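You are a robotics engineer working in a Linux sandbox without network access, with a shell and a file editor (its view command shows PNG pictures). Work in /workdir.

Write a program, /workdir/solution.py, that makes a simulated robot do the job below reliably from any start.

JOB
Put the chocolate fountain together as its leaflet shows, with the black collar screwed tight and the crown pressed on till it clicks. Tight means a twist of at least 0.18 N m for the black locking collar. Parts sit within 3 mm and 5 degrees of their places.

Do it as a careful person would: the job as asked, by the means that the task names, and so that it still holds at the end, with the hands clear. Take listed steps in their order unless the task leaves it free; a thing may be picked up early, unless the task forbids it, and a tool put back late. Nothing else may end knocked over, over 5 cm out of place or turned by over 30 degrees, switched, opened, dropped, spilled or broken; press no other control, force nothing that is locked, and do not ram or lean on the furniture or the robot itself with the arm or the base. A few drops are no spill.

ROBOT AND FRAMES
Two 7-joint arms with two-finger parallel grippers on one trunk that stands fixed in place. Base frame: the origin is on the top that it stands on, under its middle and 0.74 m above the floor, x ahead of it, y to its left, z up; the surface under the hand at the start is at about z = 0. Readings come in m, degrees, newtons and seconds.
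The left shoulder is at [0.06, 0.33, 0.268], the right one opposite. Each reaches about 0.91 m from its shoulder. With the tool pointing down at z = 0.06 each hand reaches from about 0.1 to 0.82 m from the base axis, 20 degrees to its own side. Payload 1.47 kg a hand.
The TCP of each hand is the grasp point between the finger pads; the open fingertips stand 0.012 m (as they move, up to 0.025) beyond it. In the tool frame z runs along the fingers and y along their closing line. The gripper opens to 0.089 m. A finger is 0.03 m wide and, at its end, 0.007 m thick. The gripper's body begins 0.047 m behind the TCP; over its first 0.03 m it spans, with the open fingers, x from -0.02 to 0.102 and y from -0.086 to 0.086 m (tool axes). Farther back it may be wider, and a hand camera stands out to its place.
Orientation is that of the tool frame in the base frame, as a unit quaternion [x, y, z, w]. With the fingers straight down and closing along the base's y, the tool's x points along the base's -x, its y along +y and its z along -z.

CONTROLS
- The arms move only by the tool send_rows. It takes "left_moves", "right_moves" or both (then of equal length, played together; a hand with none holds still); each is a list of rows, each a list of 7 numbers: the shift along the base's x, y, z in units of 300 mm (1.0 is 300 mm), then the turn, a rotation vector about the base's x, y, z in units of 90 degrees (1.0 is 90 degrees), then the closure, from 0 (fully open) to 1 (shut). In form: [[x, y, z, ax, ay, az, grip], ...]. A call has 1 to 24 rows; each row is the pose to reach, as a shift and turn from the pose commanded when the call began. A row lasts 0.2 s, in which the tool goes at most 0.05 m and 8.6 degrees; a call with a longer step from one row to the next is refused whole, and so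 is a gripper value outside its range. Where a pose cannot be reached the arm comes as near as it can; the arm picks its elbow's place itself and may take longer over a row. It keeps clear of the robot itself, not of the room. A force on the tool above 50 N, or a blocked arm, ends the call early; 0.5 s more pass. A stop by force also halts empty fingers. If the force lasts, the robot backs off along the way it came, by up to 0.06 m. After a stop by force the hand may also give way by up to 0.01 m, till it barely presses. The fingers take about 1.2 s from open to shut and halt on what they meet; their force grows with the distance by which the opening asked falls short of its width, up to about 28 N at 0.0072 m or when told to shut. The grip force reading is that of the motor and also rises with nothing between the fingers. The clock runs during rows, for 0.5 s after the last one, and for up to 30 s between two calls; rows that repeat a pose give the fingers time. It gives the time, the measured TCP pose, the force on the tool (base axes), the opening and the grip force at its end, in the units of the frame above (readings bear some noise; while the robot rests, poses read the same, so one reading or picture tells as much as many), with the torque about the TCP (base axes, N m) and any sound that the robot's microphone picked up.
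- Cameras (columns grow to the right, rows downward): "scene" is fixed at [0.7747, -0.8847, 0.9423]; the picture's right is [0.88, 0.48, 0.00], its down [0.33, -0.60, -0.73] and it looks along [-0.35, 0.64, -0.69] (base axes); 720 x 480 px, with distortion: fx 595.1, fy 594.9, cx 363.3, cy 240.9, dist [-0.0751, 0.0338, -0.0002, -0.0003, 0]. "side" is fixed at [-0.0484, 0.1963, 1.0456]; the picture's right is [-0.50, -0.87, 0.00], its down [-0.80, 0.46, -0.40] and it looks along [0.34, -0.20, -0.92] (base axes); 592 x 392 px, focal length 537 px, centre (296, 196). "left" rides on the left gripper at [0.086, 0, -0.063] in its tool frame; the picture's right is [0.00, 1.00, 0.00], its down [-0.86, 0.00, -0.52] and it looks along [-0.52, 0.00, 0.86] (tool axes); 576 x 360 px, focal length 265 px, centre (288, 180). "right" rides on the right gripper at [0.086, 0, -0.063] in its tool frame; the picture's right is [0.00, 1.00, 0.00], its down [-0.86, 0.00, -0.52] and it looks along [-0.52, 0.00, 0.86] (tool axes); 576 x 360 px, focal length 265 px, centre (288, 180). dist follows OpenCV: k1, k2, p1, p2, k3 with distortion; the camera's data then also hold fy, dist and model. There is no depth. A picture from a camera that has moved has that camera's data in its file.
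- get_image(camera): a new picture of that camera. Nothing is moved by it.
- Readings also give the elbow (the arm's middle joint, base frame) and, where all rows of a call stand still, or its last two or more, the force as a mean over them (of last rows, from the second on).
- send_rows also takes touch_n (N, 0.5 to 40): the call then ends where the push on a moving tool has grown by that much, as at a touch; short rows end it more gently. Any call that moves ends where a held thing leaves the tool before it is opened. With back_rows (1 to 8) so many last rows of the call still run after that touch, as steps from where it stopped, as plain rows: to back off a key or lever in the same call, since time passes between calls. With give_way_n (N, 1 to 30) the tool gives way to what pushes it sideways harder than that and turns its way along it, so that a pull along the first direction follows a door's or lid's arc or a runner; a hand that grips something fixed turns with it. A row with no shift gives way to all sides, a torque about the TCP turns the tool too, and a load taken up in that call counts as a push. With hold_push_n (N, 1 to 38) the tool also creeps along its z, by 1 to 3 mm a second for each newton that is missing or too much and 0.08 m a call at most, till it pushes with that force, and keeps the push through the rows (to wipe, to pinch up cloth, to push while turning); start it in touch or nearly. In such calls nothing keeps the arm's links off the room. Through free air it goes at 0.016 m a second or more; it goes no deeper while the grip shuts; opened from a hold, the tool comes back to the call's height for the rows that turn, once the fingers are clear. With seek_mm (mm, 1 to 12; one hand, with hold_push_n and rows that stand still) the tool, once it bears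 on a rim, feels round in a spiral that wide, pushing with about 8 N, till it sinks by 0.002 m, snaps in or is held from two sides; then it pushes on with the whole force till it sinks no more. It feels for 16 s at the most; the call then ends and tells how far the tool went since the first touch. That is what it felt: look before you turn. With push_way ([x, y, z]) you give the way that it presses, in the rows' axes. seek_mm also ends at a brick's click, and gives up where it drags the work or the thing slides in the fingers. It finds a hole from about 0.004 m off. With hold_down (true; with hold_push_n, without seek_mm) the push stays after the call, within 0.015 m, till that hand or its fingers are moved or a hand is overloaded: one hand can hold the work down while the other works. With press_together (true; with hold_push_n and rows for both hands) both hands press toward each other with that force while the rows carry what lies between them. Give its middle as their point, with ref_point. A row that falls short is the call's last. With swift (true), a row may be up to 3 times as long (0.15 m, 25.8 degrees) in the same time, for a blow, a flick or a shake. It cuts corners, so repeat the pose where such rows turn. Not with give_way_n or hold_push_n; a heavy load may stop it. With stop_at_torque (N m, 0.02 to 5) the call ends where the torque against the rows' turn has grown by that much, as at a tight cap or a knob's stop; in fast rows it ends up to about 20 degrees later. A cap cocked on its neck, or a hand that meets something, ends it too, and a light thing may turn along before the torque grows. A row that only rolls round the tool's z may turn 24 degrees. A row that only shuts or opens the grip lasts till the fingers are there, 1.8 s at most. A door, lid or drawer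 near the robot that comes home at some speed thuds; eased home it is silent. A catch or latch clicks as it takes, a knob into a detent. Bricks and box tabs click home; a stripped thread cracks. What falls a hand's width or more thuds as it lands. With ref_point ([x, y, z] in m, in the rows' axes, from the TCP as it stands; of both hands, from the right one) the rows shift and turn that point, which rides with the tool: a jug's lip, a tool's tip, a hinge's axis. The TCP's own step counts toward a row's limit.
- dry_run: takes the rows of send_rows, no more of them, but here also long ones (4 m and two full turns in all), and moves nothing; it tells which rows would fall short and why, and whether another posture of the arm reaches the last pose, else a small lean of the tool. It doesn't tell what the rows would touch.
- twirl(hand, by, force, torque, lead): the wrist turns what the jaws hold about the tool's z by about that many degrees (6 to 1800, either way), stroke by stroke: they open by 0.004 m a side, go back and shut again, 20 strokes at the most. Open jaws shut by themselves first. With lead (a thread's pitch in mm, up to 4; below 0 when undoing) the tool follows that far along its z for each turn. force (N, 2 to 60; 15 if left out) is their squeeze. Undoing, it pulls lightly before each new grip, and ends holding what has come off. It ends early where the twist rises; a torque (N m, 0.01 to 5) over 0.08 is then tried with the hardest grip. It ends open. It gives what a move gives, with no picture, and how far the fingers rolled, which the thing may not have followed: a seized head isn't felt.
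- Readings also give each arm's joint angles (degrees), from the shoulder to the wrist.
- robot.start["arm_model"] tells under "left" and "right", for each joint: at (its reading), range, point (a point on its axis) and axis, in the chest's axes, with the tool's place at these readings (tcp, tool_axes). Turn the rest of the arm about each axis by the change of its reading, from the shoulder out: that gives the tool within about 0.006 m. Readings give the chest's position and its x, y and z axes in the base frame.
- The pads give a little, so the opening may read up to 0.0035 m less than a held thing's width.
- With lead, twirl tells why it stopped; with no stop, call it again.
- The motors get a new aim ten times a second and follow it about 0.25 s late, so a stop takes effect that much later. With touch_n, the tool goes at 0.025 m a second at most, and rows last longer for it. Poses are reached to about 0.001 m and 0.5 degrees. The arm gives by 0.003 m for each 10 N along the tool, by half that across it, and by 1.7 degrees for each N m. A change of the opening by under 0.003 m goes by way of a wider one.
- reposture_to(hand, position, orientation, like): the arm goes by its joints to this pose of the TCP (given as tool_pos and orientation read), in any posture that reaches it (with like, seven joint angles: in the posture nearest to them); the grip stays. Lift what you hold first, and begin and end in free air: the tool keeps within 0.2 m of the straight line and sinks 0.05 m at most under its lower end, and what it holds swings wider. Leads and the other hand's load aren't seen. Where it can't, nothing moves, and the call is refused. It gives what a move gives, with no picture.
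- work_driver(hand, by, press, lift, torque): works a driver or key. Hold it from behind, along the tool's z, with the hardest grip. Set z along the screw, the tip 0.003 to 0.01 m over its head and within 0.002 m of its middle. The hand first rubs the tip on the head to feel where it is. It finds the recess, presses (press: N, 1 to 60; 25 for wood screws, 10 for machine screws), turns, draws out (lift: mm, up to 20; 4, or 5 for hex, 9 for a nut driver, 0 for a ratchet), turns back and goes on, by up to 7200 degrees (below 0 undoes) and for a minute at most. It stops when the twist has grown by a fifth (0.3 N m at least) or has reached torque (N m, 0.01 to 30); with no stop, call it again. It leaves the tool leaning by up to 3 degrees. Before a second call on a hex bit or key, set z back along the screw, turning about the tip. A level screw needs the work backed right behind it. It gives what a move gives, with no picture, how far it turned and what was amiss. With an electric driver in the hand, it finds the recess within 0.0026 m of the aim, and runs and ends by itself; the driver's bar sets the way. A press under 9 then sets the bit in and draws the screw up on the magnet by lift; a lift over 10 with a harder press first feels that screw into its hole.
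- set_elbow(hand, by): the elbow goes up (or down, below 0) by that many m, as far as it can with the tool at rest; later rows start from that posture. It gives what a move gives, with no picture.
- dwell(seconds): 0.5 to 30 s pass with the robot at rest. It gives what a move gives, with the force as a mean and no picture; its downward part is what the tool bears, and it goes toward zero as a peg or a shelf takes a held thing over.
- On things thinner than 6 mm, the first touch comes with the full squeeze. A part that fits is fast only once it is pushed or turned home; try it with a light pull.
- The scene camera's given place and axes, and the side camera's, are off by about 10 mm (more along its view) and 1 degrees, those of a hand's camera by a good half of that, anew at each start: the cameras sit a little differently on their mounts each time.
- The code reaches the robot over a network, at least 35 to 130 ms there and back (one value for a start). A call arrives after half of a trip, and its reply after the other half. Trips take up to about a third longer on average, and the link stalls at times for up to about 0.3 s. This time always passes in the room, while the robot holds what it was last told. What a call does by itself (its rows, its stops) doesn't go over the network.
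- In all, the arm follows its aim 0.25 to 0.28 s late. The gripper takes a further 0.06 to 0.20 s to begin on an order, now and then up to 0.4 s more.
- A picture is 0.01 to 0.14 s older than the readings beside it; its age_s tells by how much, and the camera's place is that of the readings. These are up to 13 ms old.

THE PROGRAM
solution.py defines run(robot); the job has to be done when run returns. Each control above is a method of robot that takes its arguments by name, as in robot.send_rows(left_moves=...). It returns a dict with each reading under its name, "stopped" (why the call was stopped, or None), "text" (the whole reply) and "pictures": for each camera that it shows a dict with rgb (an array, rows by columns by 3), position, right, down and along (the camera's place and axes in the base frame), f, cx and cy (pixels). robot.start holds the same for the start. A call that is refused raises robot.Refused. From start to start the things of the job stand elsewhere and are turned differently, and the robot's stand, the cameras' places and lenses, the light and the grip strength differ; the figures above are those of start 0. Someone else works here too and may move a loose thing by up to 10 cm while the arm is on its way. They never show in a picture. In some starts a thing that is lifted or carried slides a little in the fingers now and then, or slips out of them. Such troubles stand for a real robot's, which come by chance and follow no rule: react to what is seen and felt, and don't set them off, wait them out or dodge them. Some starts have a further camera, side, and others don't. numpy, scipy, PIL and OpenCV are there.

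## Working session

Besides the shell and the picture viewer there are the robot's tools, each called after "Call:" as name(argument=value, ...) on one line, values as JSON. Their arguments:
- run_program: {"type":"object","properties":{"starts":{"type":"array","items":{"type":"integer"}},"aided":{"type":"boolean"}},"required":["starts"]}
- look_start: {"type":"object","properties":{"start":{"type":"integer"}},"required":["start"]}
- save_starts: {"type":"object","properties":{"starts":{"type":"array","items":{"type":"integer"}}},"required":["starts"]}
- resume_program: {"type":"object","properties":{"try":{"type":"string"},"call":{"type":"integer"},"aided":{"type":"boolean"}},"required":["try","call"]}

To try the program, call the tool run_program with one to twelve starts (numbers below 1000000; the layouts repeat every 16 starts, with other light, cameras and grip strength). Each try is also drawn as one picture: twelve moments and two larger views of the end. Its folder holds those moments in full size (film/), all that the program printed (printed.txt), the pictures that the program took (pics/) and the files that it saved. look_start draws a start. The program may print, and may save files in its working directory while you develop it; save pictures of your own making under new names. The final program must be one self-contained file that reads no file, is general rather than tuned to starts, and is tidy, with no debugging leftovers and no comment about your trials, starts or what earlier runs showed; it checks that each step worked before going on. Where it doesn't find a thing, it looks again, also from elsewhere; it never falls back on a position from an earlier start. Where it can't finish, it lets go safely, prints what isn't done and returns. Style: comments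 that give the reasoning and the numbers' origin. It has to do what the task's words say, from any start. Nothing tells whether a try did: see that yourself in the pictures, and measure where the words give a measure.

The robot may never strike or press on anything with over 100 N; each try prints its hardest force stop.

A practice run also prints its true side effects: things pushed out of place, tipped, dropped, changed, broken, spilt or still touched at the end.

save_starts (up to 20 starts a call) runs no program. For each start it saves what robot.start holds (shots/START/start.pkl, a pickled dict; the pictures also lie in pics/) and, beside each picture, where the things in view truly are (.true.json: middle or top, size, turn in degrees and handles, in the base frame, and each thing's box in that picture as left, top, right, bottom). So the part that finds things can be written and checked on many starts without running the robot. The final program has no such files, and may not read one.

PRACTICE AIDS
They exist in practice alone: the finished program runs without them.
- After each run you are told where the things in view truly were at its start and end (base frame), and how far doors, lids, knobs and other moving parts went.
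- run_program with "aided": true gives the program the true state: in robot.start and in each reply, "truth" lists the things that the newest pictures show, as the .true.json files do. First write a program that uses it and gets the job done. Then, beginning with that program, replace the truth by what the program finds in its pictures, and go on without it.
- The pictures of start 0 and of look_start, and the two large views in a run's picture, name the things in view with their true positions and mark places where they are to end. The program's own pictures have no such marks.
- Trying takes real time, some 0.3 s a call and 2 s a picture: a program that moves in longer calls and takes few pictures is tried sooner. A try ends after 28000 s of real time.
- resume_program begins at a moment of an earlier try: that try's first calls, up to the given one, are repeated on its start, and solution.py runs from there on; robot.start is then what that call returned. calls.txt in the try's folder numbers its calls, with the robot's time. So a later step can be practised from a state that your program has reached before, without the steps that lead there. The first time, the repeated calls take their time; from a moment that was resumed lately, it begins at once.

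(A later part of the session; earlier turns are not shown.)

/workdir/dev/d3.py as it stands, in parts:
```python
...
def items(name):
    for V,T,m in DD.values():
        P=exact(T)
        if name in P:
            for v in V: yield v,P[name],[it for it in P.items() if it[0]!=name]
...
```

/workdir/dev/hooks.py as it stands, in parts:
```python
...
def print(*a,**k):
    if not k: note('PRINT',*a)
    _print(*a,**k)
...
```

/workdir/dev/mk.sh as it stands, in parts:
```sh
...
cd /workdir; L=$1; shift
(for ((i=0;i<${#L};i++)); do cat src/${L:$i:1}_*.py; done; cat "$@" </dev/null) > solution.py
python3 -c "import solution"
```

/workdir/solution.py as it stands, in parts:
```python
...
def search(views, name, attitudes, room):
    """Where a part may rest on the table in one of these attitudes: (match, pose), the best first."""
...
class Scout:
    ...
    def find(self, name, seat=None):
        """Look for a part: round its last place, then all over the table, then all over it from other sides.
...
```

```bash
cd /workdir && cat src/c_shape.py src/e_room.py
```

```text
# ------------------------------------------------------------------------------------ the parts

class Shape:
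    """A round part, given by its section: corners (radius, height, trust) in mm, anticlockwise.

    Trust is how sharply the edge at that corner, and the flank after it, show in pictures.
    """
    CELL, PAD = 0.00025, 0.02

    def __init__(self, colour, corners):
        corners = np.array(corners, float)
        self.colour, self.section, self.trust = colour, corners[:, :2] / 1000, corners[:, 2]
        self.radius, self.height = self.section.max(0)
        self.flanks = np.roll(self.section, -1, 0) - self.section
        self.normals = unit(self.flanks[:, ::-1] * [1, -1])
        size = np.int32((np.array([self.height + self.PAD, self.radius]) + self.PAD) / self.CELL)
        solid = cv2.fillPoly(np.zeros(size, np.uint8),
                             [np.int32(np.round((self.section + [0, self.PAD]) / self.CELL))], 1)
        self.depth = (ndimage.distance_transform_edt(solid == 0)
                      - ndimage.distance_transform_edt(solid)) * self.CELL
        self.middle = UP * self.height / 2
        self.cover, self.body = self.balls(), self.inner_points(60)

    def distance(self, points):
        """Signed distance from the part's surface, for points in its frame."""
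        r = np.hypot(points[..., 0], points[..., 1]) / self.CELL
        z = (points[..., 2] + self.PAD) / self.CELL
        column, row = np.minimum(r, self.depth.shape[1] - 1), np.clip(z, 0, self.depth.shape[0] - 1)
        near = self.depth[np.int32(row + 0.49), np.int32(column + 0.49)]
        beyond = np.hypot(r - column, z - row) * self.CELL
        return np.where(beyond > 0, np.hypot(beyond + self.PAD, np.sqrt(np.abs(near ** 2 - self.PAD ** 2))), near)

    def hides(self, points, eye):
        """Which points (in the part's frame) its body hides from the eye."""
        ways = unit(eye - points)
        nearest = ((self.middle - points) * ways).sum(1)
        span = np.hypot(self.radius, self.height / 2)
        hidden = np.linalg.norm(points + nearest[:, None] * ways - self.middle, axis=1) < span
        first = np.maximum(nearest[hidden] - span, 0.001)
        last = np.clip(nearest[hidden] + span, first, np.linalg.norm(eye - points[hidden], axis=1))
        along = np.linspace(first, last, int(span / 0.001) + 10, axis=1)[..., None]
        hidden[hidden] = self.distance(points[hidden, None] + along * ways[hidden, None]).min(1) < -0.0006
        return hidden

    def edges(self, eye, spacing):
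        """Points, tangents and trust of the sharp rims and the outline that the eye sees."""
        found = []
        bearing, away = np.arctan2(eye[1], eye[0]), np.hypot(eye[0], eye[1]) + 1e-9
        for i in np.flatnonzero(self.trust):
            (r, z), before, normal, flank = self.section[i], self.normals[i - 1], self.normals[i], self.flanks[i]
            if r > 0 and before[0] * normal[1] - before[1] * normal[0] > 0:
                phi = np.linspace(0, 2 * np.pi, int(2 * np.pi * r / spacing) + 6, endpoint=False)
                sight = np.stack([away * np.cos(phi - bearing) - r, np.full_like(phi, eye[2] - z)], 1)
                facing = (sight @ before > 0).astype(int) + (sight @ normal > 0)
                phi = phi[(facing == 1) | ((facing == 2) & (before @ normal < 0.5))]
                c, s = np.cos(phi), np.sin(phi)
                found.append(np.stack([r * c, r * s, z + 0 * c, -s, c, 0 * c, i + 0 * c], 1))
            grazing = normal[0] * r - normal[1] * (eye[2] - z)
            if r > 0 and normal[0] > 0 and abs(grazing) < normal[0] * away:
                count = int(np.linalg.norm(flank) / spacing) + 1
                rz = self.section[i] + (np.arange(count)[:, None] + 0.5) / count * flank
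                for phi in bearing + np.array([1, -1]) * np.arccos(grazing / (normal[0] * away)):
                    spread = np.array([[np.cos(phi), np.sin(phi), 0], UP])
                    found.append(np.hstack([rz @ spread, np.tile([*unit(flank) @ spread, i], (count, 1))]))
        found = np.concatenate(found)
        found = found[~self.hides(found[:, :3], eye)]
        return found[:, :3], found[:, 3:6], self.trust[found[:, 6].astype(int)]

    def balls(self):
        """Balls (x, y, z, radius) that cover the part, to carry it clear of other things."""
        rows = []
        for (r, z), flank in zip(self.section, self.flanks):
            for share in np.arange(0, 1, 0.02 / np.linalg.norm(flank)):
                r1, z1 = np.array([r, z]) + share * flank
                phi = np.linspace(0, 2 * np.pi, int(r1 / 0.004) + 1, endpoint=False)
                rows += [(r1 * np.cos(a), r1 * np.sin(a), z1, 0.003) for a in phi]
        rows = np.array(rows)
        return rows[np.unique(np.round(rows[:, :3] / 0.018), axis=0, return_index=True)[1]]

    def inner_points(self, count):
        """Points spread evenly through the part's material: from any side they show its colour."""
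        row, column = np.nonzero(self.depth < -0.0008)
        share = np.cumsum(column + 1.0) / np.sum(column + 1.0)
        chosen = np.searchsorted(share, (np.arange(count) + 0.5) / count)
        r, phi = column[chosen] * self.CELL, 2.4 * np.arange(count)  # 2.4 radians: the golden angle
        return np.stack([r * np.cos(phi), r * np.sin(phi), row[chosen] * self.CELL - self.PAD], 1)

    def resting(self, tilt, heading):
        """Its pose when it rests on z = 0, tilted toward this heading, with its middle over the origin."""
        R = rot_z(float(heading)) @ rot_y(float(tilt))
        lowest = (self.section[:, 1] * R[2, 2] - self.section[:, 0] * abs(R[2, 0])).min()
        return Pose(-(R @ self.middle) * [1, 1, 0] - UP * lowest, R)


def tier(skirt, bore, height):
    """A dome with a neck of 12 mm on top, whose wall is 3.9 mm thick."""
    neck, rise = bore + 3.9, height - 12
    dome = [(neck + (skirt - neck) * r, rise * z) for r, z in ((1, 0), (0.93, 0.32), (0.71, 0.66), (0.35, 0.92))]
    return Shape("steel", [(*corner, 0.3) for corner in dome]
                 + [(neck, rise, 0.5), (neck, height, 0.7), (bore, height, 1), (bore, rise - 2, 0)]
                 + [(r - 2.5, max(z - 2, 0), 0) for r, z in dome[::-1]])


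# The sections were measured in close pictures of the parts, to about 0.3 mm.
SHAPES = {
    "base": Shape("brown", [(0, 4, 0), (70, 4, 0), (70, 9, 0.3), (70, 58, 0.5), (68.3, 64, 0.5), (62, 68, 0.5),
                            (30, 75, 0.2), (11.1, 75, 1), (11.1, 98, 0.5), (9.5, 99, 0), (3.7, 99, 1),
                            (3.7, 119, 0.5), (0, 119, 0)]),
    "ring": Shape("red", [(11.7, 0, 0.5), (20.9, 0, 1), (20.9, 6, 1), (11.7, 6, 0.5)]),
    "basin": Shape("steel", [(11.6, 0, 0.3), (55, 0, 0), (72, 9, 0), (82, 22, 0), (85, 30, 0), (88.1, 31, 0.7),
                             (88.1, 32.6, 1), (83.6, 32.6, 0.5), (79, 23, 0), (69, 11, 0), (53, 3, 0), (11.6, 3, 1)]),
    "collar": Shape("black", [(11.5, 0, 0.3), (17.6, 0, 1), (17.6, 15, 1), (11.5, 15, 0.5)]),
    "auger": Shape("cream", [(0, 0, 0), (12, 0, 1), (12, 21, 0.7), (4.8, 21, 0.7), (4.8, 128, 1), (0, 128, 0)]),
    "tower": Shape("steel", [(19, 0, 0.7), (23.5, 0, 1), (23.5, 44, 0.5), (20.8, 44, 1), (20.8, 83, 0.5),
                             (18.2, 83, 1), (18.2, 119, 0.5), (15.6, 119, 1), (15.6, 150, 1), (13, 150, 1),
                             (13, 22, 0), (19, 18, 0)]),
    "large tier": tier(63, 21.4, 31),
    "medium tier": tier(51.5, 18.8, 30),
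    "small tier": tier(39.5, 16.3, 28),
    "crown": Shape("dark", [(16.3, 0, 0.3), (20.3, 0, 0.7), (20.3, 12, 0.7), (26.9, 24, 1), (24.5, 24, 0),
                            (20.5, 15, 0), (16.3, 15, 0.3)]),
}
# What the arms keep clear of: the auger with its flights, and the base with its knob on any side.
BULKS = dict(SHAPES, auger=Shape("cream", [(0, 0, 0), (12, 0, 0), (12, 128, 0), (0, 128, 0)]),
             base=Shape("brown", [(0, 0, 0), (82, 0, 0), (82, 48, 0), (70, 50, 0), (68, 64, 0), (30, 74.5, 0),
                                  (11, 74.5, 0), (11, 99, 0), (4, 99, 0), (4, 119, 0), (0, 119, 0)]))


# ------------------------------------------------------------------------------------- the room

BOARD_HALF, BOARD_TOP = np.array([0.165, 0.4]), 0.009
# From the board's middle: the leaflet's foot is 0.17 m ahead and the fridge's side 0.5 m to the left.
# The fridge's door stands out from that side, from 0.22 m ahead.
LEAFLET_FOOT, FRIDGE_SIDE, FRIDGE_DOOR = 0.17, 0.5, (0.22, 0.44)
TABLE_LOW, TABLE_HIGH = np.array([-0.42, -0.425]), np.array([0.37, 0.425])
# The camera mast between the arms, and the arms' feet, as capsules (from, to, radius).
STAND = [((0, 0, -0.05), (0, 0, 0.03), 0.052), ((0.02, 0, 0.07), (-0.09, 0, 0.07), 0.037),
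         ((-0.01, 0, 0.07), (-0.2, 0, 0.8), 0.028)]
FEET = [((0.06, y, -0.05), (0.06, y, top), radius)
        for y in (-0.33, 0.33) for top, radius in ((0.22, 0.052), (-0.02, 0.072))]
# Round the feet, the robot itself keeps the hands out of these; dry_run shows it to within 2 mm.
KEEP_OUT = [((0.077, 0.329 * side, 0.057), (0.06, 0.34 * side, 0.2), 0.07) for side in (1, -1)]
FIXED_BALLS = balls([(np.multiply(a, 1000), np.multiply(b, 1000), 1000 * r - 5) for a, b, r in STAND + FEET[::2]])
FLANGES = [rot_z(np.arange(0.0, 360, 20)) @ [radius, 0, 0.005] + [x, y, 0]
           for x, y, radius in ((0.06, -0.33, 0.068), (0.06, 0.33, 0.068), (0, 0, 0.05))]
LINK_PADDING = 0.012  # the links' shells are known less well than the hand


def capsule_distance(points, capsules):
    distances = []
    for a, b, radius in capsules:
        way = np.subtract(b, a)
        along = np.clip((points - a) @ way / (way @ way), 0, 1)
        distances.append(np.linalg.norm(points - a - along[..., None] * way, axis=-1) - radius)
    return np.min(distances, 0)


def box_distance(beyond):
    """Signed distance from a box, given how far points lie beyond each pair of its faces."""
    return np.linalg.norm(np.maximum(beyond, 0), axis=-1) + np.minimum(beyond.max(-1), 0)


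class Room:
    """The board's middle and the poses of the parts that are not in a hand."""

    def __init__(self, board):
        self.board, self.parts = np.array(board, float), {}
        self.mounted = ["base"]  # the parts that make up the fountain so far, all on one axis
        self.unknown = 0.0  # up to this height things may stand that have not been found
        self.suspects = []  # (name, pose) of where a part that is being looked for might be

    def floor(self, points):
        """Height of the board or the table under these points."""
        return BOARD_TOP * (np.abs(points[..., :2] - self.board) < BOARD_HALF).all(-1)

    def is_open(self, points, margin):
        """Which points lie this far inside the table's free area, before the leaflet and clear of the robot."""
        low, high = self.board + TABLE_LOW + margin, self.board + [LEAFLET_FOOT + margin, TABLE_HIGH[1]] - margin
        return (((points[..., :2] > low) & (points[..., :2] < high)).all(-1)
                & (capsule_distance(points * [1, 1, 0], STAND + FEET) > margin - 0.005))

    def without(self, *names):
        return [(name, pose) for name, pose in self.parts.items() if name not in names]

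    def ground(self):
        """Points all over the table on which a part could rest, the fountain's top included."""
        ground = ColourMap.area(self.board + TABLE_LOW, self.board + TABLE_HIGH)
        ground[..., 2] = self.floor(ground)
        for name, reach, height in (("base", 0.06, 0.073), ("basin", 0.08, self.basin_level())):
            if name in self.parts:
                pose = self.parts[name]
                ground[np.linalg.norm((ground - pose.p)[..., :2], axis=-1) < reach, 2] = pose.p[2] + height
        return ground

    def basin_level(self):
        """How high over the basin's foot a part can lie in it: the large tier leaves only a slot of 2 cm."""
        return 0.028 if "large tier" in self.mounted else 0.003

    def sunk(self, name, pose):
        """How deep a part at this pose would be sunk into the table, the board or the basin."""
        points = pose.to_world(SHAPES[name].cover[:, :3])
        depths = self.floor(points) - points[:, 2]
        if "basin" in self.mounted:
            x, y, z = self.parts["basin"].to_local(points).T
            depths = np.where((np.hypot(x, y) < 0.08) & (z > 0), self.basin_level() - z, depths)
        return np.percentile(depths, 90)  # the board's edge is known only to a few mm

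    def leaflet(self):
        """Points over the leaflet's face, and along the back of its stand, 0.2 m behind its foot."""
        section = [(0.405 * z, z) for z in np.linspace(0, 0.27, 6)] + [(0.2, 0)]
        return np.array([[*self.board + [LEAFLET_FOOT + x, y], z]
                         for y in np.linspace(-0.24, 0.24, 9) for x, z in section])

    def distances(self, points, skip=()):
        """From each point to each obstacle in turn (first axis)."""
        x, y, z = np.moveaxis(points - [*self.board, 0], -1, 0)
        board = box_distance(np.stack([np.abs(x) - BOARD_HALF[0], np.abs(y) - BOARD_HALF[1], z - BOARD_TOP], -1))
        # The leaflet leans back by 22 degrees; it is 0.42 wide, 0.265 high and up to 0.03 off the middle.
        leaflet = box_distance(np.stack([0.375 * z - 0.927 * (x - LEAFLET_FOOT), np.abs(y) - 0.24, z - 0.27], -1))
        fridge = np.minimum(FRIDGE_SIDE - y, box_distance(FRIDGE_DOOR - np.stack([x, y], -1)))
        found = [np.minimum(z - self.unknown, board), fridge, leaflet, capsule_distance(points, STAND),
                 np.minimum(0.42 - x, points[..., 0] + 0.2)]  # cupboards ahead, chairs behind
        parts = self.without(*skip) + self.suspects
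        return found + [BULKS[name].distance(pose.to_local(points)) for name, pose in parts]
```

```bash
cd /workdir && cat src/d_vision.py
```

```text
# --------------------------------------------------------------------------------------- seeing

# Colours as (log red/green, log blue/green, mean log level): their middles and spreads under the
# room's lights. Steel mirrors what is round it, so it spreads the most.
COLOURS = {"teal": ((-0.43, 0.07, 4.58), (0.09, 0.08, 0.5)), "red": ((1.15, -0.08, 4.25), (0.22, 0.09, 0.4)),
           "steel": ((-0.01, -0.03, 4.85), (0.07, 0.055, 0.5)), "cream": ((0.03, -0.11, 4.95), (0.05, 0.05, 0.4)),
           "black": ((0.04, -0.03, 2.7), (0.08, 0.08, 0.4)), "dark": ((0.4, -0.14, 3.15), (0.19, 0.11, 0.38)),
           "brown": ((0.5, -0.22, 3.95), (0.11, 0.11, 0.35))}
# Pieces of a finger's outline (mm; across, outward from the pad, beyond the tip).
FINGER_EDGES = (((-15.5, 0.4, -28), (-15.5, 0.4, -5)), ((-11, 0.75, 0), (11, 0.75, 0)),
                ((14.5, 3, -1.1), (14.5, 7, -1.1)), ((15, 7.3, -11), (15, 7.3, -3)))
# A hand camera's stated pose is steady to 0.15 mm and 0.04 degrees, its mount off by 6 mm and 0.6.
VIEW_NOISE = np.array([0.00015] * 3 + [0.0007] * 3)
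MOUNT_ERROR = np.array([0.006] * 3 + [0.01] * 3)
# A part's match is 0.45 to 0.85 where it is; look-alikes reach 0.48.
LIKELY, CERTAIN = 0.42, 0.54
# The ways a part may be off, as columns of shift (m) and tilt (radians) about its middle.
ANY_WAY = np.diag([0.004] * 3 + [0.15] * 3)
LEVEL_SHIFT = ANY_WAY[:, :2]


class Camera:
    """What is learnt about a hand's camera: its stated place on the tool, its true pose from there, its colour cast."""

    def __init__(self):
        self.place, self.mount, self.cast = CAMERA_MOUNT, Pose(), np.zeros(3, np.float32)
        self.offsets = []

    def compare(self, stated, read_tool):
        """Compare a stated pose with the tool's reading; returns that reading's bias, as a shift and a turn.

        The bias is some 1 mm and steady in base axes. The stated place may lie 1 cm along the view from
        the usual one, which turns with the hand; so views from several sides tell the two apart.
        """
        tool = stated * CAMERA_MOUNT.inverse()
        self.offsets.append((stated.axis, tool.p - read_tool.p, twist_between(read_tool.R, tool.R)))
        sights, shifts, twists = np.swapaxes(self.offsets, 0, 1)
        priors = np.diag([0.25, 0.25, 0.25, 0.025])  # the noise of 0.25 mm over those sizes
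        rows = np.vstack([np.c_[np.eye(3), sight] for sight in sights] + [priors])
        *bias, ahead = np.linalg.lstsq(rows, np.r_[shifts.ravel(), np.zeros(4)], rcond=None)[0]
        self.place = CAMERA_MOUNT * Pose(UP * ahead)
        return np.r_[bias, twists.mean(0)]


class View:
    """A hand camera's picture."""

    def __init__(self, picture, camera, gap, robot_balls):
        self.rgb, self.camera, self.gap = picture["rgb"], camera, gap
        u, _, vt = np.linalg.svd(np.stack([picture["right"], picture["down"], picture["along"]], 1))
        self.stated = Pose(picture["position"], u @ vt)
        # The stated centre counts from the picture's corner, OpenCV from the first pixel's middle.
        self.focal, self.centre = picture["f"], np.array([picture["cx"], picture["cy"]]) - 0.5
        self.robot_balls = robot_balls
        # Dividing by the brightness round about lifts the dark parts' edges, which are sharp but faint.
        smooth = cv2.GaussianBlur(np.float32(self.rgb), (0, 0), 0.6)
        light = np.sqrt(cv2.GaussianBlur(smooth.mean(2), (0, 0), 4) / 64 + 0.08)[..., None]
        self.slopes = [cv2.Sobel(smooth, -1, 1 - k, k, scale=1 / 8) / light for k in (0, 1)]
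        red, green, blue = np.moveaxis(np.log(cv2.GaussianBlur(smooth, (0, 0), 0.8) + 10), -1, 0)
        self.tints = np.stack([red - green, blue - green, (red + green + blue) / 3], -1)
        self.refresh()

    @property
    def tool(self):
        return self.stated * self.camera.place.inverse()

    def refresh(self):
        """Take up the newest calibration, and note how far each pixel sees before it meets the robot."""
        self.eye = self.stated * self.camera.mount
        rays, centres = unit(self.rays(4)), self.eye.to_local(self.robot_balls[:, :3])
        along = np.float32(rays) @ np.float32(centres.T)
        meets = along > np.sqrt(np.abs((centres ** 2).sum(1) - self.robot_balls[:, 3] ** 2))
        self.free = np.float32(np.where(meets, along, 9).min(-1) * rays[..., 2]).repeat(4, 0).repeat(4, 1)
        tip, inner = fingertip(self.gap), self.gap / 2
        for side, (thick, end) in itertools.product((1, -1), ((0.008, tip), (0.011, tip - 0.011), (0.03, tip - 0.05))):
            box = itertools.product((-0.017, 0.017), side * np.array([inner - 0.0004, inner + thick + 0.001]),
                                    (end + 0.001, -0.047))
            corners = self.project(self.tool.to_world(list(box)))[0]
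            cv2.fillConvexPoly(self.free, cv2.convexHull(np.int32(np.round(corners))), 0)
        self.free[[0, 1, -2, -1]] = self.free[:, [0, 1, -2, -1]] = 0

    def project(self, points):
        local = self.eye.to_local(points)
        depth = local[..., 2]
        return local[..., :2] / np.maximum(depth, 0.01)[..., None] * self.focal + self.centre, depth

    def rays(self, every):
        """The rays through the middles of squares of so many pixels, in the camera's frame."""
        row, column = np.indices(np.array(self.rgb.shape[:2]) // every) * every + (every - 1) / 2
        return np.dstack([column - self.centre[0], row - self.centre[1], 0 * row + self.focal])

    def table_spots(self):
        """For each pixel, x and y of the spot where it looks at z = 0."""
        rays = self.rays(1) @ self.eye.R.T
        return self.eye.p[:2] + rays[..., :2] * self.eye.p[2] / np.maximum(-rays[..., 2:], 1e-3)

    def pixels_of(self, points):
        """Rows and columns of these points, and which of them are in view."""
        pixels, depth = self.project(points)
        column, row = np.moveaxis(np.int32(np.clip(pixels + 0.5, 0, np.array(self.free.shape[::-1]) - 1)), -1, 0)
        return (row, column), (self.free[row, column] > depth) & (depth > 0.02)

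    def sees(self, points, others=()):
        """Which points are in view; others are (name, pose) of parts that may hide them."""
        seen = self.pixels_of(points)[1]
        for name, pose in others:
            seen[seen] = ~SHAPES[name].hides(pose.to_local(points[seen]), pose.to_local(self.eye.p))
        return seen

    def likeness(self, pixels, colour):
        """How like this colour the pixels are, 0 to 1; it halves at 2.5 times the colour's spread."""
        middle, spread = np.float32(COLOURS[colour])
        return 1 / (1 + (((self.tints[pixels] - self.camera.cast - middle) / (2.5 * spread)) ** 2).sum(-1) ** 2)

    def contrast(self, pixels, normals):
        """The change of colour per pixel across edges with these normals, less half that along them."""
        gx, gy = (cv2.remap(s, np.float32(pixels), None, cv2.INTER_LINEAR) for s in self.slopes)
        nx, ny = np.float32(normals.T)[:, :, None, None]
        across, along = gx * nx + gy * ny, gy * nx - gx * ny
        return np.maximum(np.sqrt((across ** 2).sum(-1)) - 0.5 * np.sqrt((along ** 2).sum(-1)), 0)


class Trace:
    """Edges of a model as one view should show them."""
    FAINT = 5.0  # contrast at which an edge counts half; grain and soft shadows stay under it

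    def __init__(self, view, points, tangents, trust):
        self.view, self.points, self.trust = view, points, trust
        self.pixels, self.depth = view.project(points)
        ahead = view.project(points + 1e-4 * tangents)[0] - self.pixels + 1e-12
        self.normals = unit(ahead)[:, ::-1] * [1, -1]

    @classmethod
    def of_part(cls, view, name, pose, others=(), every=2.0):
        """One point for so many pixels of edge."""
        shape, eye = SHAPES[name], pose.to_local(view.eye.p)
        points, tangents, trust = shape.edges(eye, every * np.linalg.norm(eye - shape.middle) / view.focal)
        points, tangents = pose.to_world(points), tangents @ pose.R.T
        keep = view.sees(points, others)
        return cls(view, points[keep], tangents[keep], trust[keep])

    @classmethod
    def of_fingers(cls, view):
        """The straight edges of the open fingers' outline."""
        tip, inner = fingertip(view.gap), view.gap / 2
        points, tangents = [], []
        for side, (a, b) in itertools.product((1, -1), FINGER_EDGES):
            a, b = ((np.array(end) / 1000 + [0, inner, tip]) * [1, side, 1] for end in (a, b))
            points += list(np.linspace(a, b, 10))
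            tangents += [unit(b - a)] * 10
        return cls(view, view.tool.to_world(points), np.array(tangents) @ view.tool.R.T, np.ones(len(points)))

    def support(self, shifts):
        """For each shift of the model, the trust of the points that then lie on an edge."""
        if not len(self.points):
            return np.zeros(len(shifts))
        contrasts = (self.view.contrast(self.view.project(self.points[:, None] + some)[0], self.normals)
                     for some in np.split(shifts, range(300, len(shifts), 300)))
        return np.concatenate([self.trust @ (c / (c + self.FAINT)) for c in contrasts])

    def misses(self, reach):
        """How far (pixels, along the normal) the best edge within reach lies, and its strength (0 to 1)."""
        steps = np.arange(-reach - 0.5, reach + 0.6, 0.5)
        contrast = self.view.contrast(self.pixels[:, None] + steps[:, None] * self.normals[:, None], self.normals)
        before, here, after = contrast[:, :-2], contrast[:, 1:-1], contrast[:, 2:]
        strength = np.where((here > before) & (here >= after), here / (here + self.FAINT), 0)
        best = np.arange(len(here)), np.argmax(strength ** 2 * np.exp(-(steps[1:-1] / reach) ** 2), 1)
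        vertex = (after - before)[best] / (4 * (2 * here - before - after)[best] + 1e-6)
        return steps[1:-1][best[1]] + np.clip(vertex, -0.25, 0.25), strength[best]

    def rates(self):
        """Pixels along the normal for each m that a point moves, in base axes."""
        slant = ((self.pixels - self.view.centre) * self.normals).sum(1, keepdims=True)
        return np.hstack([self.normals * self.view.focal, -slant]) / self.depth[:, None] @ self.view.eye.R.T


def grid(reach, step, heights=(0.0,)):
    """Level shifts within a disc, at each of the heights."""
    line = np.arange(-int(reach / step), int(reach / step) + 1) * step
    return np.array([s for s in itertools.product(line, line, heights) if np.hypot(s[0], s[1]) <= reach + 1e-9])


def agreement(views, name, pose, others=(), shifts=np.zeros((1, 3)), every=2.0):
    """For each shift of a part, the share of its edges that the pictures bear out."""
    traces = [Trace.of_part(view, name, pose, others, every) for view in views]
    # The added trust keeps a few lucky points of a part that is barely in view from counting.
    return sum(t.support(shifts) for t in traces) / (sum(t.trust.sum() for t in traces) + 16 / every)


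def match(views, name, pose, others=()):
    """How well the pictures show this part at this pose, by its edges and its colour, 0 to 1."""
    if name == "tower":  # its flanks mirror the table, so its colour tells little
        return 0.9 * agreement(views, name, pose, others)[0]
    body = pose.to_world(SHAPES[name].body)
    likeness = np.concatenate([view.likeness(view.pixels_of(body)[0], SHAPES[name].colour)[view.sees(body, others)]
                               for view in views])
    shown = 0.85 if name == "auger" else 1  # its flights, which are not modelled, hide some of its edges
    return agreement(views, name, pose, others)[0] / shown * np.sqrt(likeness.sum() / (len(likeness) + 1))


def adjust(views, poses, doubt, others=(), calibrate=False, reaches=(3, 3, 2, 2, 1.5)):
    """Least squares of the parts' poses (a dict by name) on the views' edges; returns the new poses.

    With calibrate, the cameras' mounts are fitted too, held by the edges of the open fingers.
    """
    poses, cameras = dict(poses), list(dict.fromkeys(view.camera for view in views))
    ends = np.cumsum([0] + [doubt.shape[1]] * len(poses) + [6] * (len(cameras) + len(views)))
    columns = {key: slice(a, b) for key, a, b in zip([*poses, *cameras, *views], ends, ends[1:])}
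    so_far = np.zeros(ends[-1])
    for reach in reaches:
        normal, pull = np.eye(ends[-1]), -so_far.copy()
        for view, name in itertools.product(views, list(poses) + ["fingers"] * calibrate):
            if name == "fingers":
                trace = Trace.of_fingers(view)
            else:
                trace = Trace.of_part(view, name, poses[name],
                                      list(others) + [item for item in poses.items() if item[0] != name])
            if not len(trace.points):
                continue
            miss, strength = trace.misses(reach)
            rates, rows = trace.rates(), np.zeros((len(miss), ends[-1]))
            by_eye = -np.hstack([rates @ view.eye.R, np.cross(trace.points - view.eye.p, rates) @ view.eye.R])
            rows[:, columns[view.camera]] = by_eye * MOUNT_ERROR * calibrate
            if name != "fingers":
                lever = trace.points - poses[name].to_world(SHAPES[name].middle)
                rows[:, columns[name]] = np.hstack([rates, np.cross(lever, rates)]) @ doubt
                rows[:, columns[view]] = by_eye * VIEW_NOISE
            weight = trace.trust * strength ** 2 / (1 + (2.5 * miss / reach) ** 2)
            normal += rows.T @ (rows * weight[:, None])
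            pull += rows.T @ (weight * miss)
        step = np.linalg.solve(normal, pull)
        for name, pose in poses.items():
            so_far[columns[name]] += step[columns[name]]
            change = doubt @ step[columns[name]]
            poses[name] = pose.turned(turn(change[3:]), pose.to_world(SHAPES[name].middle)).moved(change[:3])
        if calibrate:
            for camera in cameras:
                change = step[columns[camera]] * MOUNT_ERROR
                camera.mount *= Pose(change[:3], turn(change[3:]))
            for view in views:
                view.refresh()
    return poses


def fit(views, name, guesses, shifts, doubt, others=()):
    """The pose that suits the pictures best: the best of these guesses and shifts, then adjusted."""
    scores = np.array([agreement(views, name, guess, others, shifts, every=4.0) for guess in guesses])
    best, shift = np.unravel_index(scores.argmax(), scores.shape)
    return adjust(views, {name: guesses[best].moved(shifts[shift])}, doubt, others, reaches=(4, 3, 2, 2, 1.5))[name]


def find_fingers(views):
    """Set the mount of these views' camera roughly, by where its open fingers show."""
    shifts = grid(0.016, 0.0007, np.arange(-0.03, 0.0301, 0.0015))  # four times the mount's usual error
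    support = sum(Trace.of_fingers(view).support(shifts @ view.eye.R.T) for view in views)
    views[0].camera.mount *= Pose(-shifts[support.argmax()])
    for view in views:
        view.refresh()
    adjust(views, {}, LEVEL_SHIFT, calibrate=True)


class ColourMap:
    """Where the views show a colour, in slices over the ground (a grid of points).

    Pixels that look past the ground, at the robot's feet or at the masked clouds of points don't count.
    """
    CELL, SLICE = 0.004, 0.008

    def __init__(self, views, colour, ground, masked=()):
        self.views, self.colour, self.ground, self.slices = views, colour, ground, {}
        self.masks = []
        for view in views:
            spots = view.table_spots()
            mask = np.uint8(((spots > ground[3, 3, :2]) & (spots < ground[-4, -4, :2])).all(-1))
            for cloud in list(masked) + FLANGES:
                pixels, depth = view.project(cloud)
                if depth.max() > 0.02:
                    hull = cv2.convexHull(np.int32(pixels[depth > 0.02]))
                    cv2.polylines(cv2.fillConvexPoly(mask, hull, 0), [hull], True, 0, 5)
            self.masks.append(mask)

    @classmethod
    def area(cls, low, high):
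        """Points at z = 0 that fill a rectangle."""
        x, y = np.meshgrid(*(np.arange(a, b, cls.CELL) for a, b in zip(low, high)), indexing="ij")
        return np.stack([x, y, 0 * x], -1)

    def at(self, height):
        level = int(round(height / self.SLICE))
        if level not in self.slices:
            total, count = 0.0, 0.4  # a point that only one view sees counts less
            for view, mask in zip(self.views, self.masks):
                pixels, seen = view.pixels_of(self.ground + UP * level * self.SLICE)
                seen = seen * mask[pixels]
                total, count = total + seen * view.likeness(pixels, self.colour), count + seen
            self.slices[level] = np.float32(total / count)
        return self.slices[level]

    def places(self, name, attitudes, count):
        """The poses, among these attitudes all over the ground, at which a part covers most of the colour."""
        shape = SHAPES[name]
        scores = np.array([sum(cv2.warpAffine(self.at(z), np.array([[1, 0, -y / self.CELL], [0, 1, -x / self.CELL]]),
                                              self.ground.shape[1::-1])
                               for x, y, z in attitude.to_world(shape.body)) for attitude in attitudes])
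        # Glare on the table has pale colours too, but it spreads wide, where a part makes a peak.
        width = int((4 * shape.radius + 0.04) / self.CELL)
        peaks = (scores - 0.7 * ndimage.uniform_filter(scores, (1, width, width))) / len(shape.body)
        for _ in range(count):
            k, *cell = np.unravel_index(peaks.argmax(), peaks.shape)
            if peaks.max() < 0.12:
                return
            place = self.ground[tuple(cell)]
            yield attitudes[k].moved(place)
            peaks[:, np.linalg.norm((self.ground - place)[..., :2], axis=-1) < 0.025] = 0


def find_board(views):
    """The board's middle: where a rectangle of its size holds the most teal."""
    ground = ColourMap.area((0.0, -0.7), (0.75, 0.7))
    teal = ColourMap(views, "teal", ground).at(BOARD_TOP)
    held = ndimage.uniform_filter(np.minimum(teal, 0.5), np.int32(2 * BOARD_HALF / ColourMap.CELL))
    if held.max() < 0.2:
        raise Trouble("the teal board is not in sight")
    return ground[np.unravel_index(held.argmax(), held.shape)][:2]


def trim_board(views, board):
    """The board's middle to 1 mm, by its outline: a side shows its lower edge if it faces the eye, else its upper."""
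    shifts, support = grid(0.01, 0.001), 0
    for view, k, side in itertools.product(views, (0, 1), (1, -1)):
        outward, along = np.eye(3)[k] * side, np.eye(3)[1 - k]
        middle = np.r_[board, 0] + outward * BOARD_HALF[k]
        middle[2] = BOARD_TOP * ((view.eye.p - middle) @ outward < 0)
        points = middle + np.linspace(-0.9, 0.9, 60)[:, None] * BOARD_HALF[1 - k] * along
        points = points[view.sees(points)]
        support += Trace(view, points, along, np.ones(len(points))).support(shifts)
    return board + shifts[support.argmax(), :2]


def balance(views, board):
    """Set the cameras' casts by the board: the other colours are off by 0.8 of what its teal is off."""
    spots = ColourMap.area(board - 0.9 * BOARD_HALF, board + 0.9 * BOARD_HALF).reshape(-1, 3) + UP * BOARD_TOP
    for camera in {view.camera for view in views}:
        tints = [view.tints[view.pixels_of(spots)[0]][view.sees(spots)] for view in views if view.camera is camera]
        camera.cast = 0.8 * (np.median(np.concatenate(tints), 0) - np.float32(COLOURS["teal"][0]))


def best_views(views, name, pose, others, count, nearest=0.0):
    """The views that show the most of this part from close by, but not closer than nearest."""
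    body = pose.to_world(SHAPES[name].body[::3])

    def worth(view):
        away = np.linalg.norm(view.eye.p - body.mean(0))
        return view.sees(body, others).sum() / (away + 3 * max(nearest - away, 0))
    return sorted(views, key=worth, reverse=True)[:count]


def edge_places(views, name, room, count):
    """The upright poses all over the table that the edges in the pictures bear out best, in tiles of 8 cm."""
    found, tile = [], grid(0.057, 0.002)
    tile = tile[np.abs(tile).max(1) <= 0.04]
    for middle in room.ground()[10::20, 10::20].reshape(-1, 3):
        places = (middle + tile)[room.is_open(middle + tile, SHAPES[name].radius)]
        if len(places):
            places[:, 2] = room.floor(places)
            near = best_views(views, name, Pose(middle), (), 3, nearest=0.3)
            scores = agreement(near, name, Pose(middle), (), places - middle, every=8.0)
            found.append((scores.max(), Pose(places[scores.argmax()])))
    for _, pose in sorted(found, key=lambda item: -item[0])[:count]:
        yield pose


def is_near(name, one, other):
    """Whether two poses of a part agree to 3 mm and 5 degrees."""
    middle = SHAPES[name].middle
    apart = np.linalg.norm(one.to_world(middle) - other.to_world(middle))
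    return apart < 0.003 and angle_between(one.axis, other.axis) < 5


def variants(name, guess, room):
    """A guess at a loose part's pose, and the poses like it that fitting alone would not reach."""
    middle, is_low = guess.to_world(SHAPES[name].middle), SHAPES[name].height < 0.035
    if guess.axis[2] ** 2 < 0.5:  # it lies: a long part may point a little aside or the other way, a low one any way
        ways = range(0, 180, 12) if is_low else (0, -4, 4, -8, 8)
        return [guess.turned(rot_z(float(way + end)), middle) for way in ways for end in (0, 180)]
    # It stands: on the table or on the board, and a low part may lean on the board's edge or a neighbour.
    level = guess.turned(swing(guess.axis, UP * np.sign(guess.axis[2])), middle)
    leans = [turn(rot_z(float(way))[0] * 0.25) for way in range(0, 360, 60) if is_low]
    poses = ([level.moved(UP * rise) for rise in (0, -BOARD_TOP, BOARD_TOP)]
             + [level.turned(lean, middle).moved(UP * rise) for lean in leans for rise in (-0.004, 0.004)])
    return [guess] + [pose for pose in poses if room.sunk(name, pose) < 0.005]


def guesses_for(views, name, attitudes, room):
    """Yields poses at which the views suggest a part; the leaflet and the known parts are masked."""
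    colour, ground = SHAPES[name].colour, room.ground()
    clouds = {other: pose.to_world(SHAPES[other].cover[:, :3]) for other, pose in room.without(name)}
    plain = list(ColourMap(views, colour, ground, [room.leaflet(), *clouds.values()]).places(name, attitudes, 7))
    yield from plain
    if colour not in ("steel", "cream"):  # it stands out from the basin and the base, so it may be seen in or on them
        masked = [cloud for other, cloud in clouds.items() if other not in ("base", "basin")]
        for guess in ColourMap(views, colour, ground, [room.leaflet(), *masked]).places(name, attitudes, 6):
            if not any(is_near(name, guess, other) for other in plain):
                yield guess
    if name == "tower":
        yield from edge_places(views, name, room, 3)


def search(views, name, attitudes, room):
    """Where a part may rest on the table in one of these attitudes: (match, pose), the best first."""
    shape, others, found = SHAPES[name], room.without(name), []
    for guess in guesses_for(views, name, attitudes, room):
        body = guess.to_world(shape.body)
        if any(SHAPES[other].distance(pose.to_local(body)).min() < -0.012 for other, pose in others):
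            continue
        near = best_views(views, name, guess, others, 3)
        pose = fit(near, name, variants(name, guess, room), grid(0.01 + shape.height / 12, 0.002), ANY_WAY, others)
        if room.sunk(name, pose) > 0.012:  # deeper than the cameras' errors explain
            continue
        # A glimpse of a corner of it proves little.
        shown = sum(view.sees(pose.to_world(shape.body), others).mean() for view in views)
        found.append((match(views, name, pose, others) * min(0.5 + shown / 2, 1), pose))
        if found[-1][0] > CERTAIN:
            break
    return sorted(found, key=lambda item: -item[0])
```

```bash
cd /workdir && ls runs/*/shots.pkl | sed 's/runs.//; s/_start.*//' | uniq -c | tr '\n' ' '; echo; cat > dev/t40.py <<'E'
import glob,re,numpy as np,collections
G=collections.defaultdict(list)
for f in sorted(glob.glob('/workdir/runs/0[234]*/log.txt')):
    chaos='chaos' in open(f.replace('log.txt','solution.py')).read().lower()
    g=c=None
    for l in open(f):
        m=re.search(r'gripped gap ([\d.]+).*grip ([\d.]+)',l)
        if m: g=float(m[1]);F=float(m[2]);first=True
        m=re.search(r'chose .* lean (\d+)',l)
        if m: lean=int(m[1])
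        m=re.search(r'carried gap ([\d.]+)',l)
        if m: c=float(m[1])
        m=re.search(r'held (.*?) #(\d+) a ([\d. ]+) slide \[(.*?)\] \[(.*?)\](.*)',l)
        if m and g:
            s=np.array(m[4].split(),float);r=np.array(m[5].split(),float)
            G[m[1]].append((f.split('/')[3],chaos,int(m[2]),m[3],g,c,F,lean,s,r,first,m[6][m[6].find('ERR'):]));first=False
for n,L in G.items():
    A=[x for x in L if x[10]]
    d=np.array([x[5]-x[4] for x in A])
    print(n,len(A),'gap',np.percentile([x[4] for x in A],[0,5,50,95,100]),'dgap',np.percentile(d,[0,2,10,50,90,98,100]).round(1))
    for x in A:
        if np.linalg.norm(x[8])>8 or np.linalg.norm(x[9])>7 or abs(x[5]-x[4])>.9: print('   ',x[0][:3],x[0][9:],'C'*x[1],'#%d'%x[2],'a',x[3],'gap',x[4],x[5],'F',x[6],'lean',x[7],x[8].round(),x[9].round(),x[11][:34])
E
python3 dev/t40.py | cut -c1-170
```

```text
      1 016       1 017       2 018       6 020       8 022      10 023       8 024       8 025      12 026      12 028      12 030      12 034      12 039      12 040      12 041 
ring 126 gap [40.1 40.2 41.8 42.2 42.3] dgap [-0.8  0.   0.   0.   0.   0.   0. ]
    024 36 C #20 a 0.58 gap 42.1 42.1 F 27.8 lean 0 [-7. -0.  6.] [-0. -1.  0.] ERR [ 0.3 -5.5 -7.3] dt -5
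    030 75  #14 a 0.55 gap 40.1 40.1 F 27.6 lean 0 [-8. -1.  6.] [-1. -1.  0.] ERR [ 4.8 -1.5 -4.8] dt -3
basin 119 gap [3.7  4.69 6.3  6.6  6.9 ] dgap [-1.2 -0.5  0.   0.   0.   0.   0. ]
    022 14  #20 a 0.38 gap 5.8 5.8 F 27.2 lean 32 [-15.   0.   5.] [  2. -15.  -9.] ERR [ 1.  -1.3  8.9] dt 7
    022 5  #16 a 0.64 gap 5.4 4.2 F 18.9 lean 32 [-1. -0.  3.] [-0.  0.  0.] ERR [ 0.5  0.  -2.1] dt -0
    030 71  #17 a 0.69 gap 6.3 6.3 F 28.4 lean 32 [-1.  3. 11.] [-3. -0.  0.] ERR [ 0.7 -1.2 -1. ] dt 0
    030 73  #18 a 0.61 gap 6.9 6.5 F 27.8 lean 32 [-1.  1.  8.] [-1. -0.  0.] ERR [-1.9 -4.1 -6. ] dt -1
    030 74  #19 a 0.74 gap 6.8 6.3 F 27.8 lean 32 [-1.  3. 12.] [-4. -0.  0.] ERR [ 0.3 -6.3 -6.4] dt -0
    039 60  #17 a 0.63 gap 6.3 6.3 F 21.1 lean 32 [-2.  2. 14.] [-3. -2.  1.] ERR [-0.5 -3.9 -4.3] dt -0
    039 75  #21 a 0.70 gap 6.2 6.2 F 27.7 lean 32 [-1.  2.  9.] [-3. -0.  0.] ERR [ 0.8 -0.6 -1.8] dt -0
collar 121 gap [34.6 34.8 35.5 36.1 36.2] dgap [-0.8 -0.7  0.   0.   0.   0.   0.2]
    023 24  #24 a 0.71 gap 35.3 35.3 F 27.7 lean 45 [-1. -0. -0.] [ -1. -12.  -1.] ERR [0.4 0.5 1.9] dt 8
    030 74  #25 a 0.69 gap 35.5 35.5 F 27.9 lean 30 [-4. -0.  5.] [ 2. 13.  1.] ERR [ 0.1  0.2 -1.5] dt -3
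    030 75  #26 a 0.59 gap 34.8 34.8 F 27.6 lean 0 [ 3. -1. -7.] [-0.  9.  0.] ERR [-6.7  0.2  7.1] dt 7
auger 102 gap [22.2 22.4 22.8 23.  23.3] dgap [-0.5  0.   0.   0.   0.   0.   0. ]
    023 30  #25 a 0.61 gap 22.6 22.6 F 23.2 lean 0 [-6.  0.  6.] [ 0.  2. -0.] ERR [-1.9 -4.2 -5.6] dt 2
    028 60  #25 a 0.53 gap 23.0 23.0 F 20.5 lean 0 [-24.   0.  -8.] [ -0. -29.   0.] ERR [-20.1 -12.7   9.6] dt 30
    030 82  #25 a 0.52 gap 22.7 22.7 F 28.0 lean 0 [-6. -0.  7.] [ 0.  3. -0.] ERR [-7.5  0.5 -6.9] dt 3
    040 108  #25 a 0.52 gap 22.9 22.9 F 28.1 lean 0 [12. -0.  5.] [ 0. 17. -0.] ERR [ 8.2 -8.9 -3.4] dt 17
    040 110  #29 a 0.54 gap 22.6 22.6 F 28.1 lean 30 [-7. -0.  8.] [0. 3. 0.] ERR [  1.8  -0.8 -11.1] dt 3
    041 120 C #36 a 0.46 gap 23.0 23.0 F 27.7 lean 0 [-29.   0.  -5.] [ -0. -28.   0.] ERR [-13.  -22.8  24.7] dt 28
    041 120 C #49 a 0.64 gap 22.5 22.5 F 27.9 lean 0 [19.  0.  5.] [-0. 30.  0.] ERR [ 1.5 -0.6  0.1] dt -3
    041 124 C #29 a 0.55 gap 22.8 22.8 F 27.9 lean 0 [-22.   0.   8.] [  0. -29.  -0.] ERR [22.8 -5.6  9. ] dt 28
tower 97 gap [31.3 35.7 36.8 41.6 41.8] dgap [-0.7 -0.5  0.   0.   0.   0.   0. ]
large tier 94 gap [50.1 50.2 50.4 50.8 51. ] dgap [-0.8 -0.5  0.   0.   0.   0.   0. ]
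    030 75  #45 a 0.50 gap 50.3 50.3 F 27.6 lean 55 [10. -0. -6.] [-1. -8. -1.] ERR [ 0.3 -1.6 14.9] dt 6
medium tier 92 gap [45.1 45.2 45.7 46.2 46.4] dgap [-1.1 -0.5  0.   0.   0.   0.   0. ]
    022 2  #36 a 0.67 gap 45.8 44.7 F 22.7 lean 50 [-1.  0.  2.] [-0.  2. -0.] ERR [-0.2 -0.3 -2.2] dt 2
    028 66  #37 a 0.67 gap 46.1 46.1 F 27.9 lean 50 [ 4. -0. -6.] [ 2. -8.  2.] ERR [ 1.2 -0.1  3.7] dt 9
small tier 92 gap [39.7 40.3 40.7 41.1 41.4] dgap [-0.4 -0.3  0.   0.   0.   0.   0. ]
    026 58  #38 a 0.79 gap 39.8 39.8 F 27.2 lean 20 [-4. -0.  4.] [-0.  9.  0.] ERR [-0.7  0.4 -1.7] dt 1
    030 73  #40 a 0.60 gap 41.1 41.1 F 27.4 lean 20 [ 2. -0. -1.] [  1. -15.   0.] ERR [ 2.5  1.5 -5.8] dt 10
    030 80  #76 a 0.71 gap 40.3 40.3 F 27.0 lean 0 [ 3. -0.  8.] [ 0. -1. -0.] ERR [ 4.7  0.7 -9.7] dt 1
    034 90  #38 a 0.68 gap 40.3 40.3 F 27.6 lean 20 [ 6.  0. -5.] [ 0.  7. -0.] ERR [-1.   1.4 -1.8] dt -0
crown 87 gap [51.5 51.9 53.  53.7 53.8] dgap [-1.2 -1.1  0.   0.   0.   0.   0. ]
    023 16  #45 a 0.75 gap 52.6 51.5 F 27.5 lean 20 [-0. -0. -2.] [0. 1. 0.] ERR [ 0.4  0.7 -1. ] dt -4
    030 71  #49 a 0.71 gap 52.8 51.6 F 27.0 lean 0 [-0.  0. -0.] [ 1. -1. -0.] ERR [-0.2 -0.1 -1.4] dt 1
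    030 79  #45 a 0.74 gap 53.2 52.0 F 22.6 lean 0 [-1. -0.  2.] [-0. -5.  0.] ERR [ 0.3 -1.  -2.7] dt 5
```

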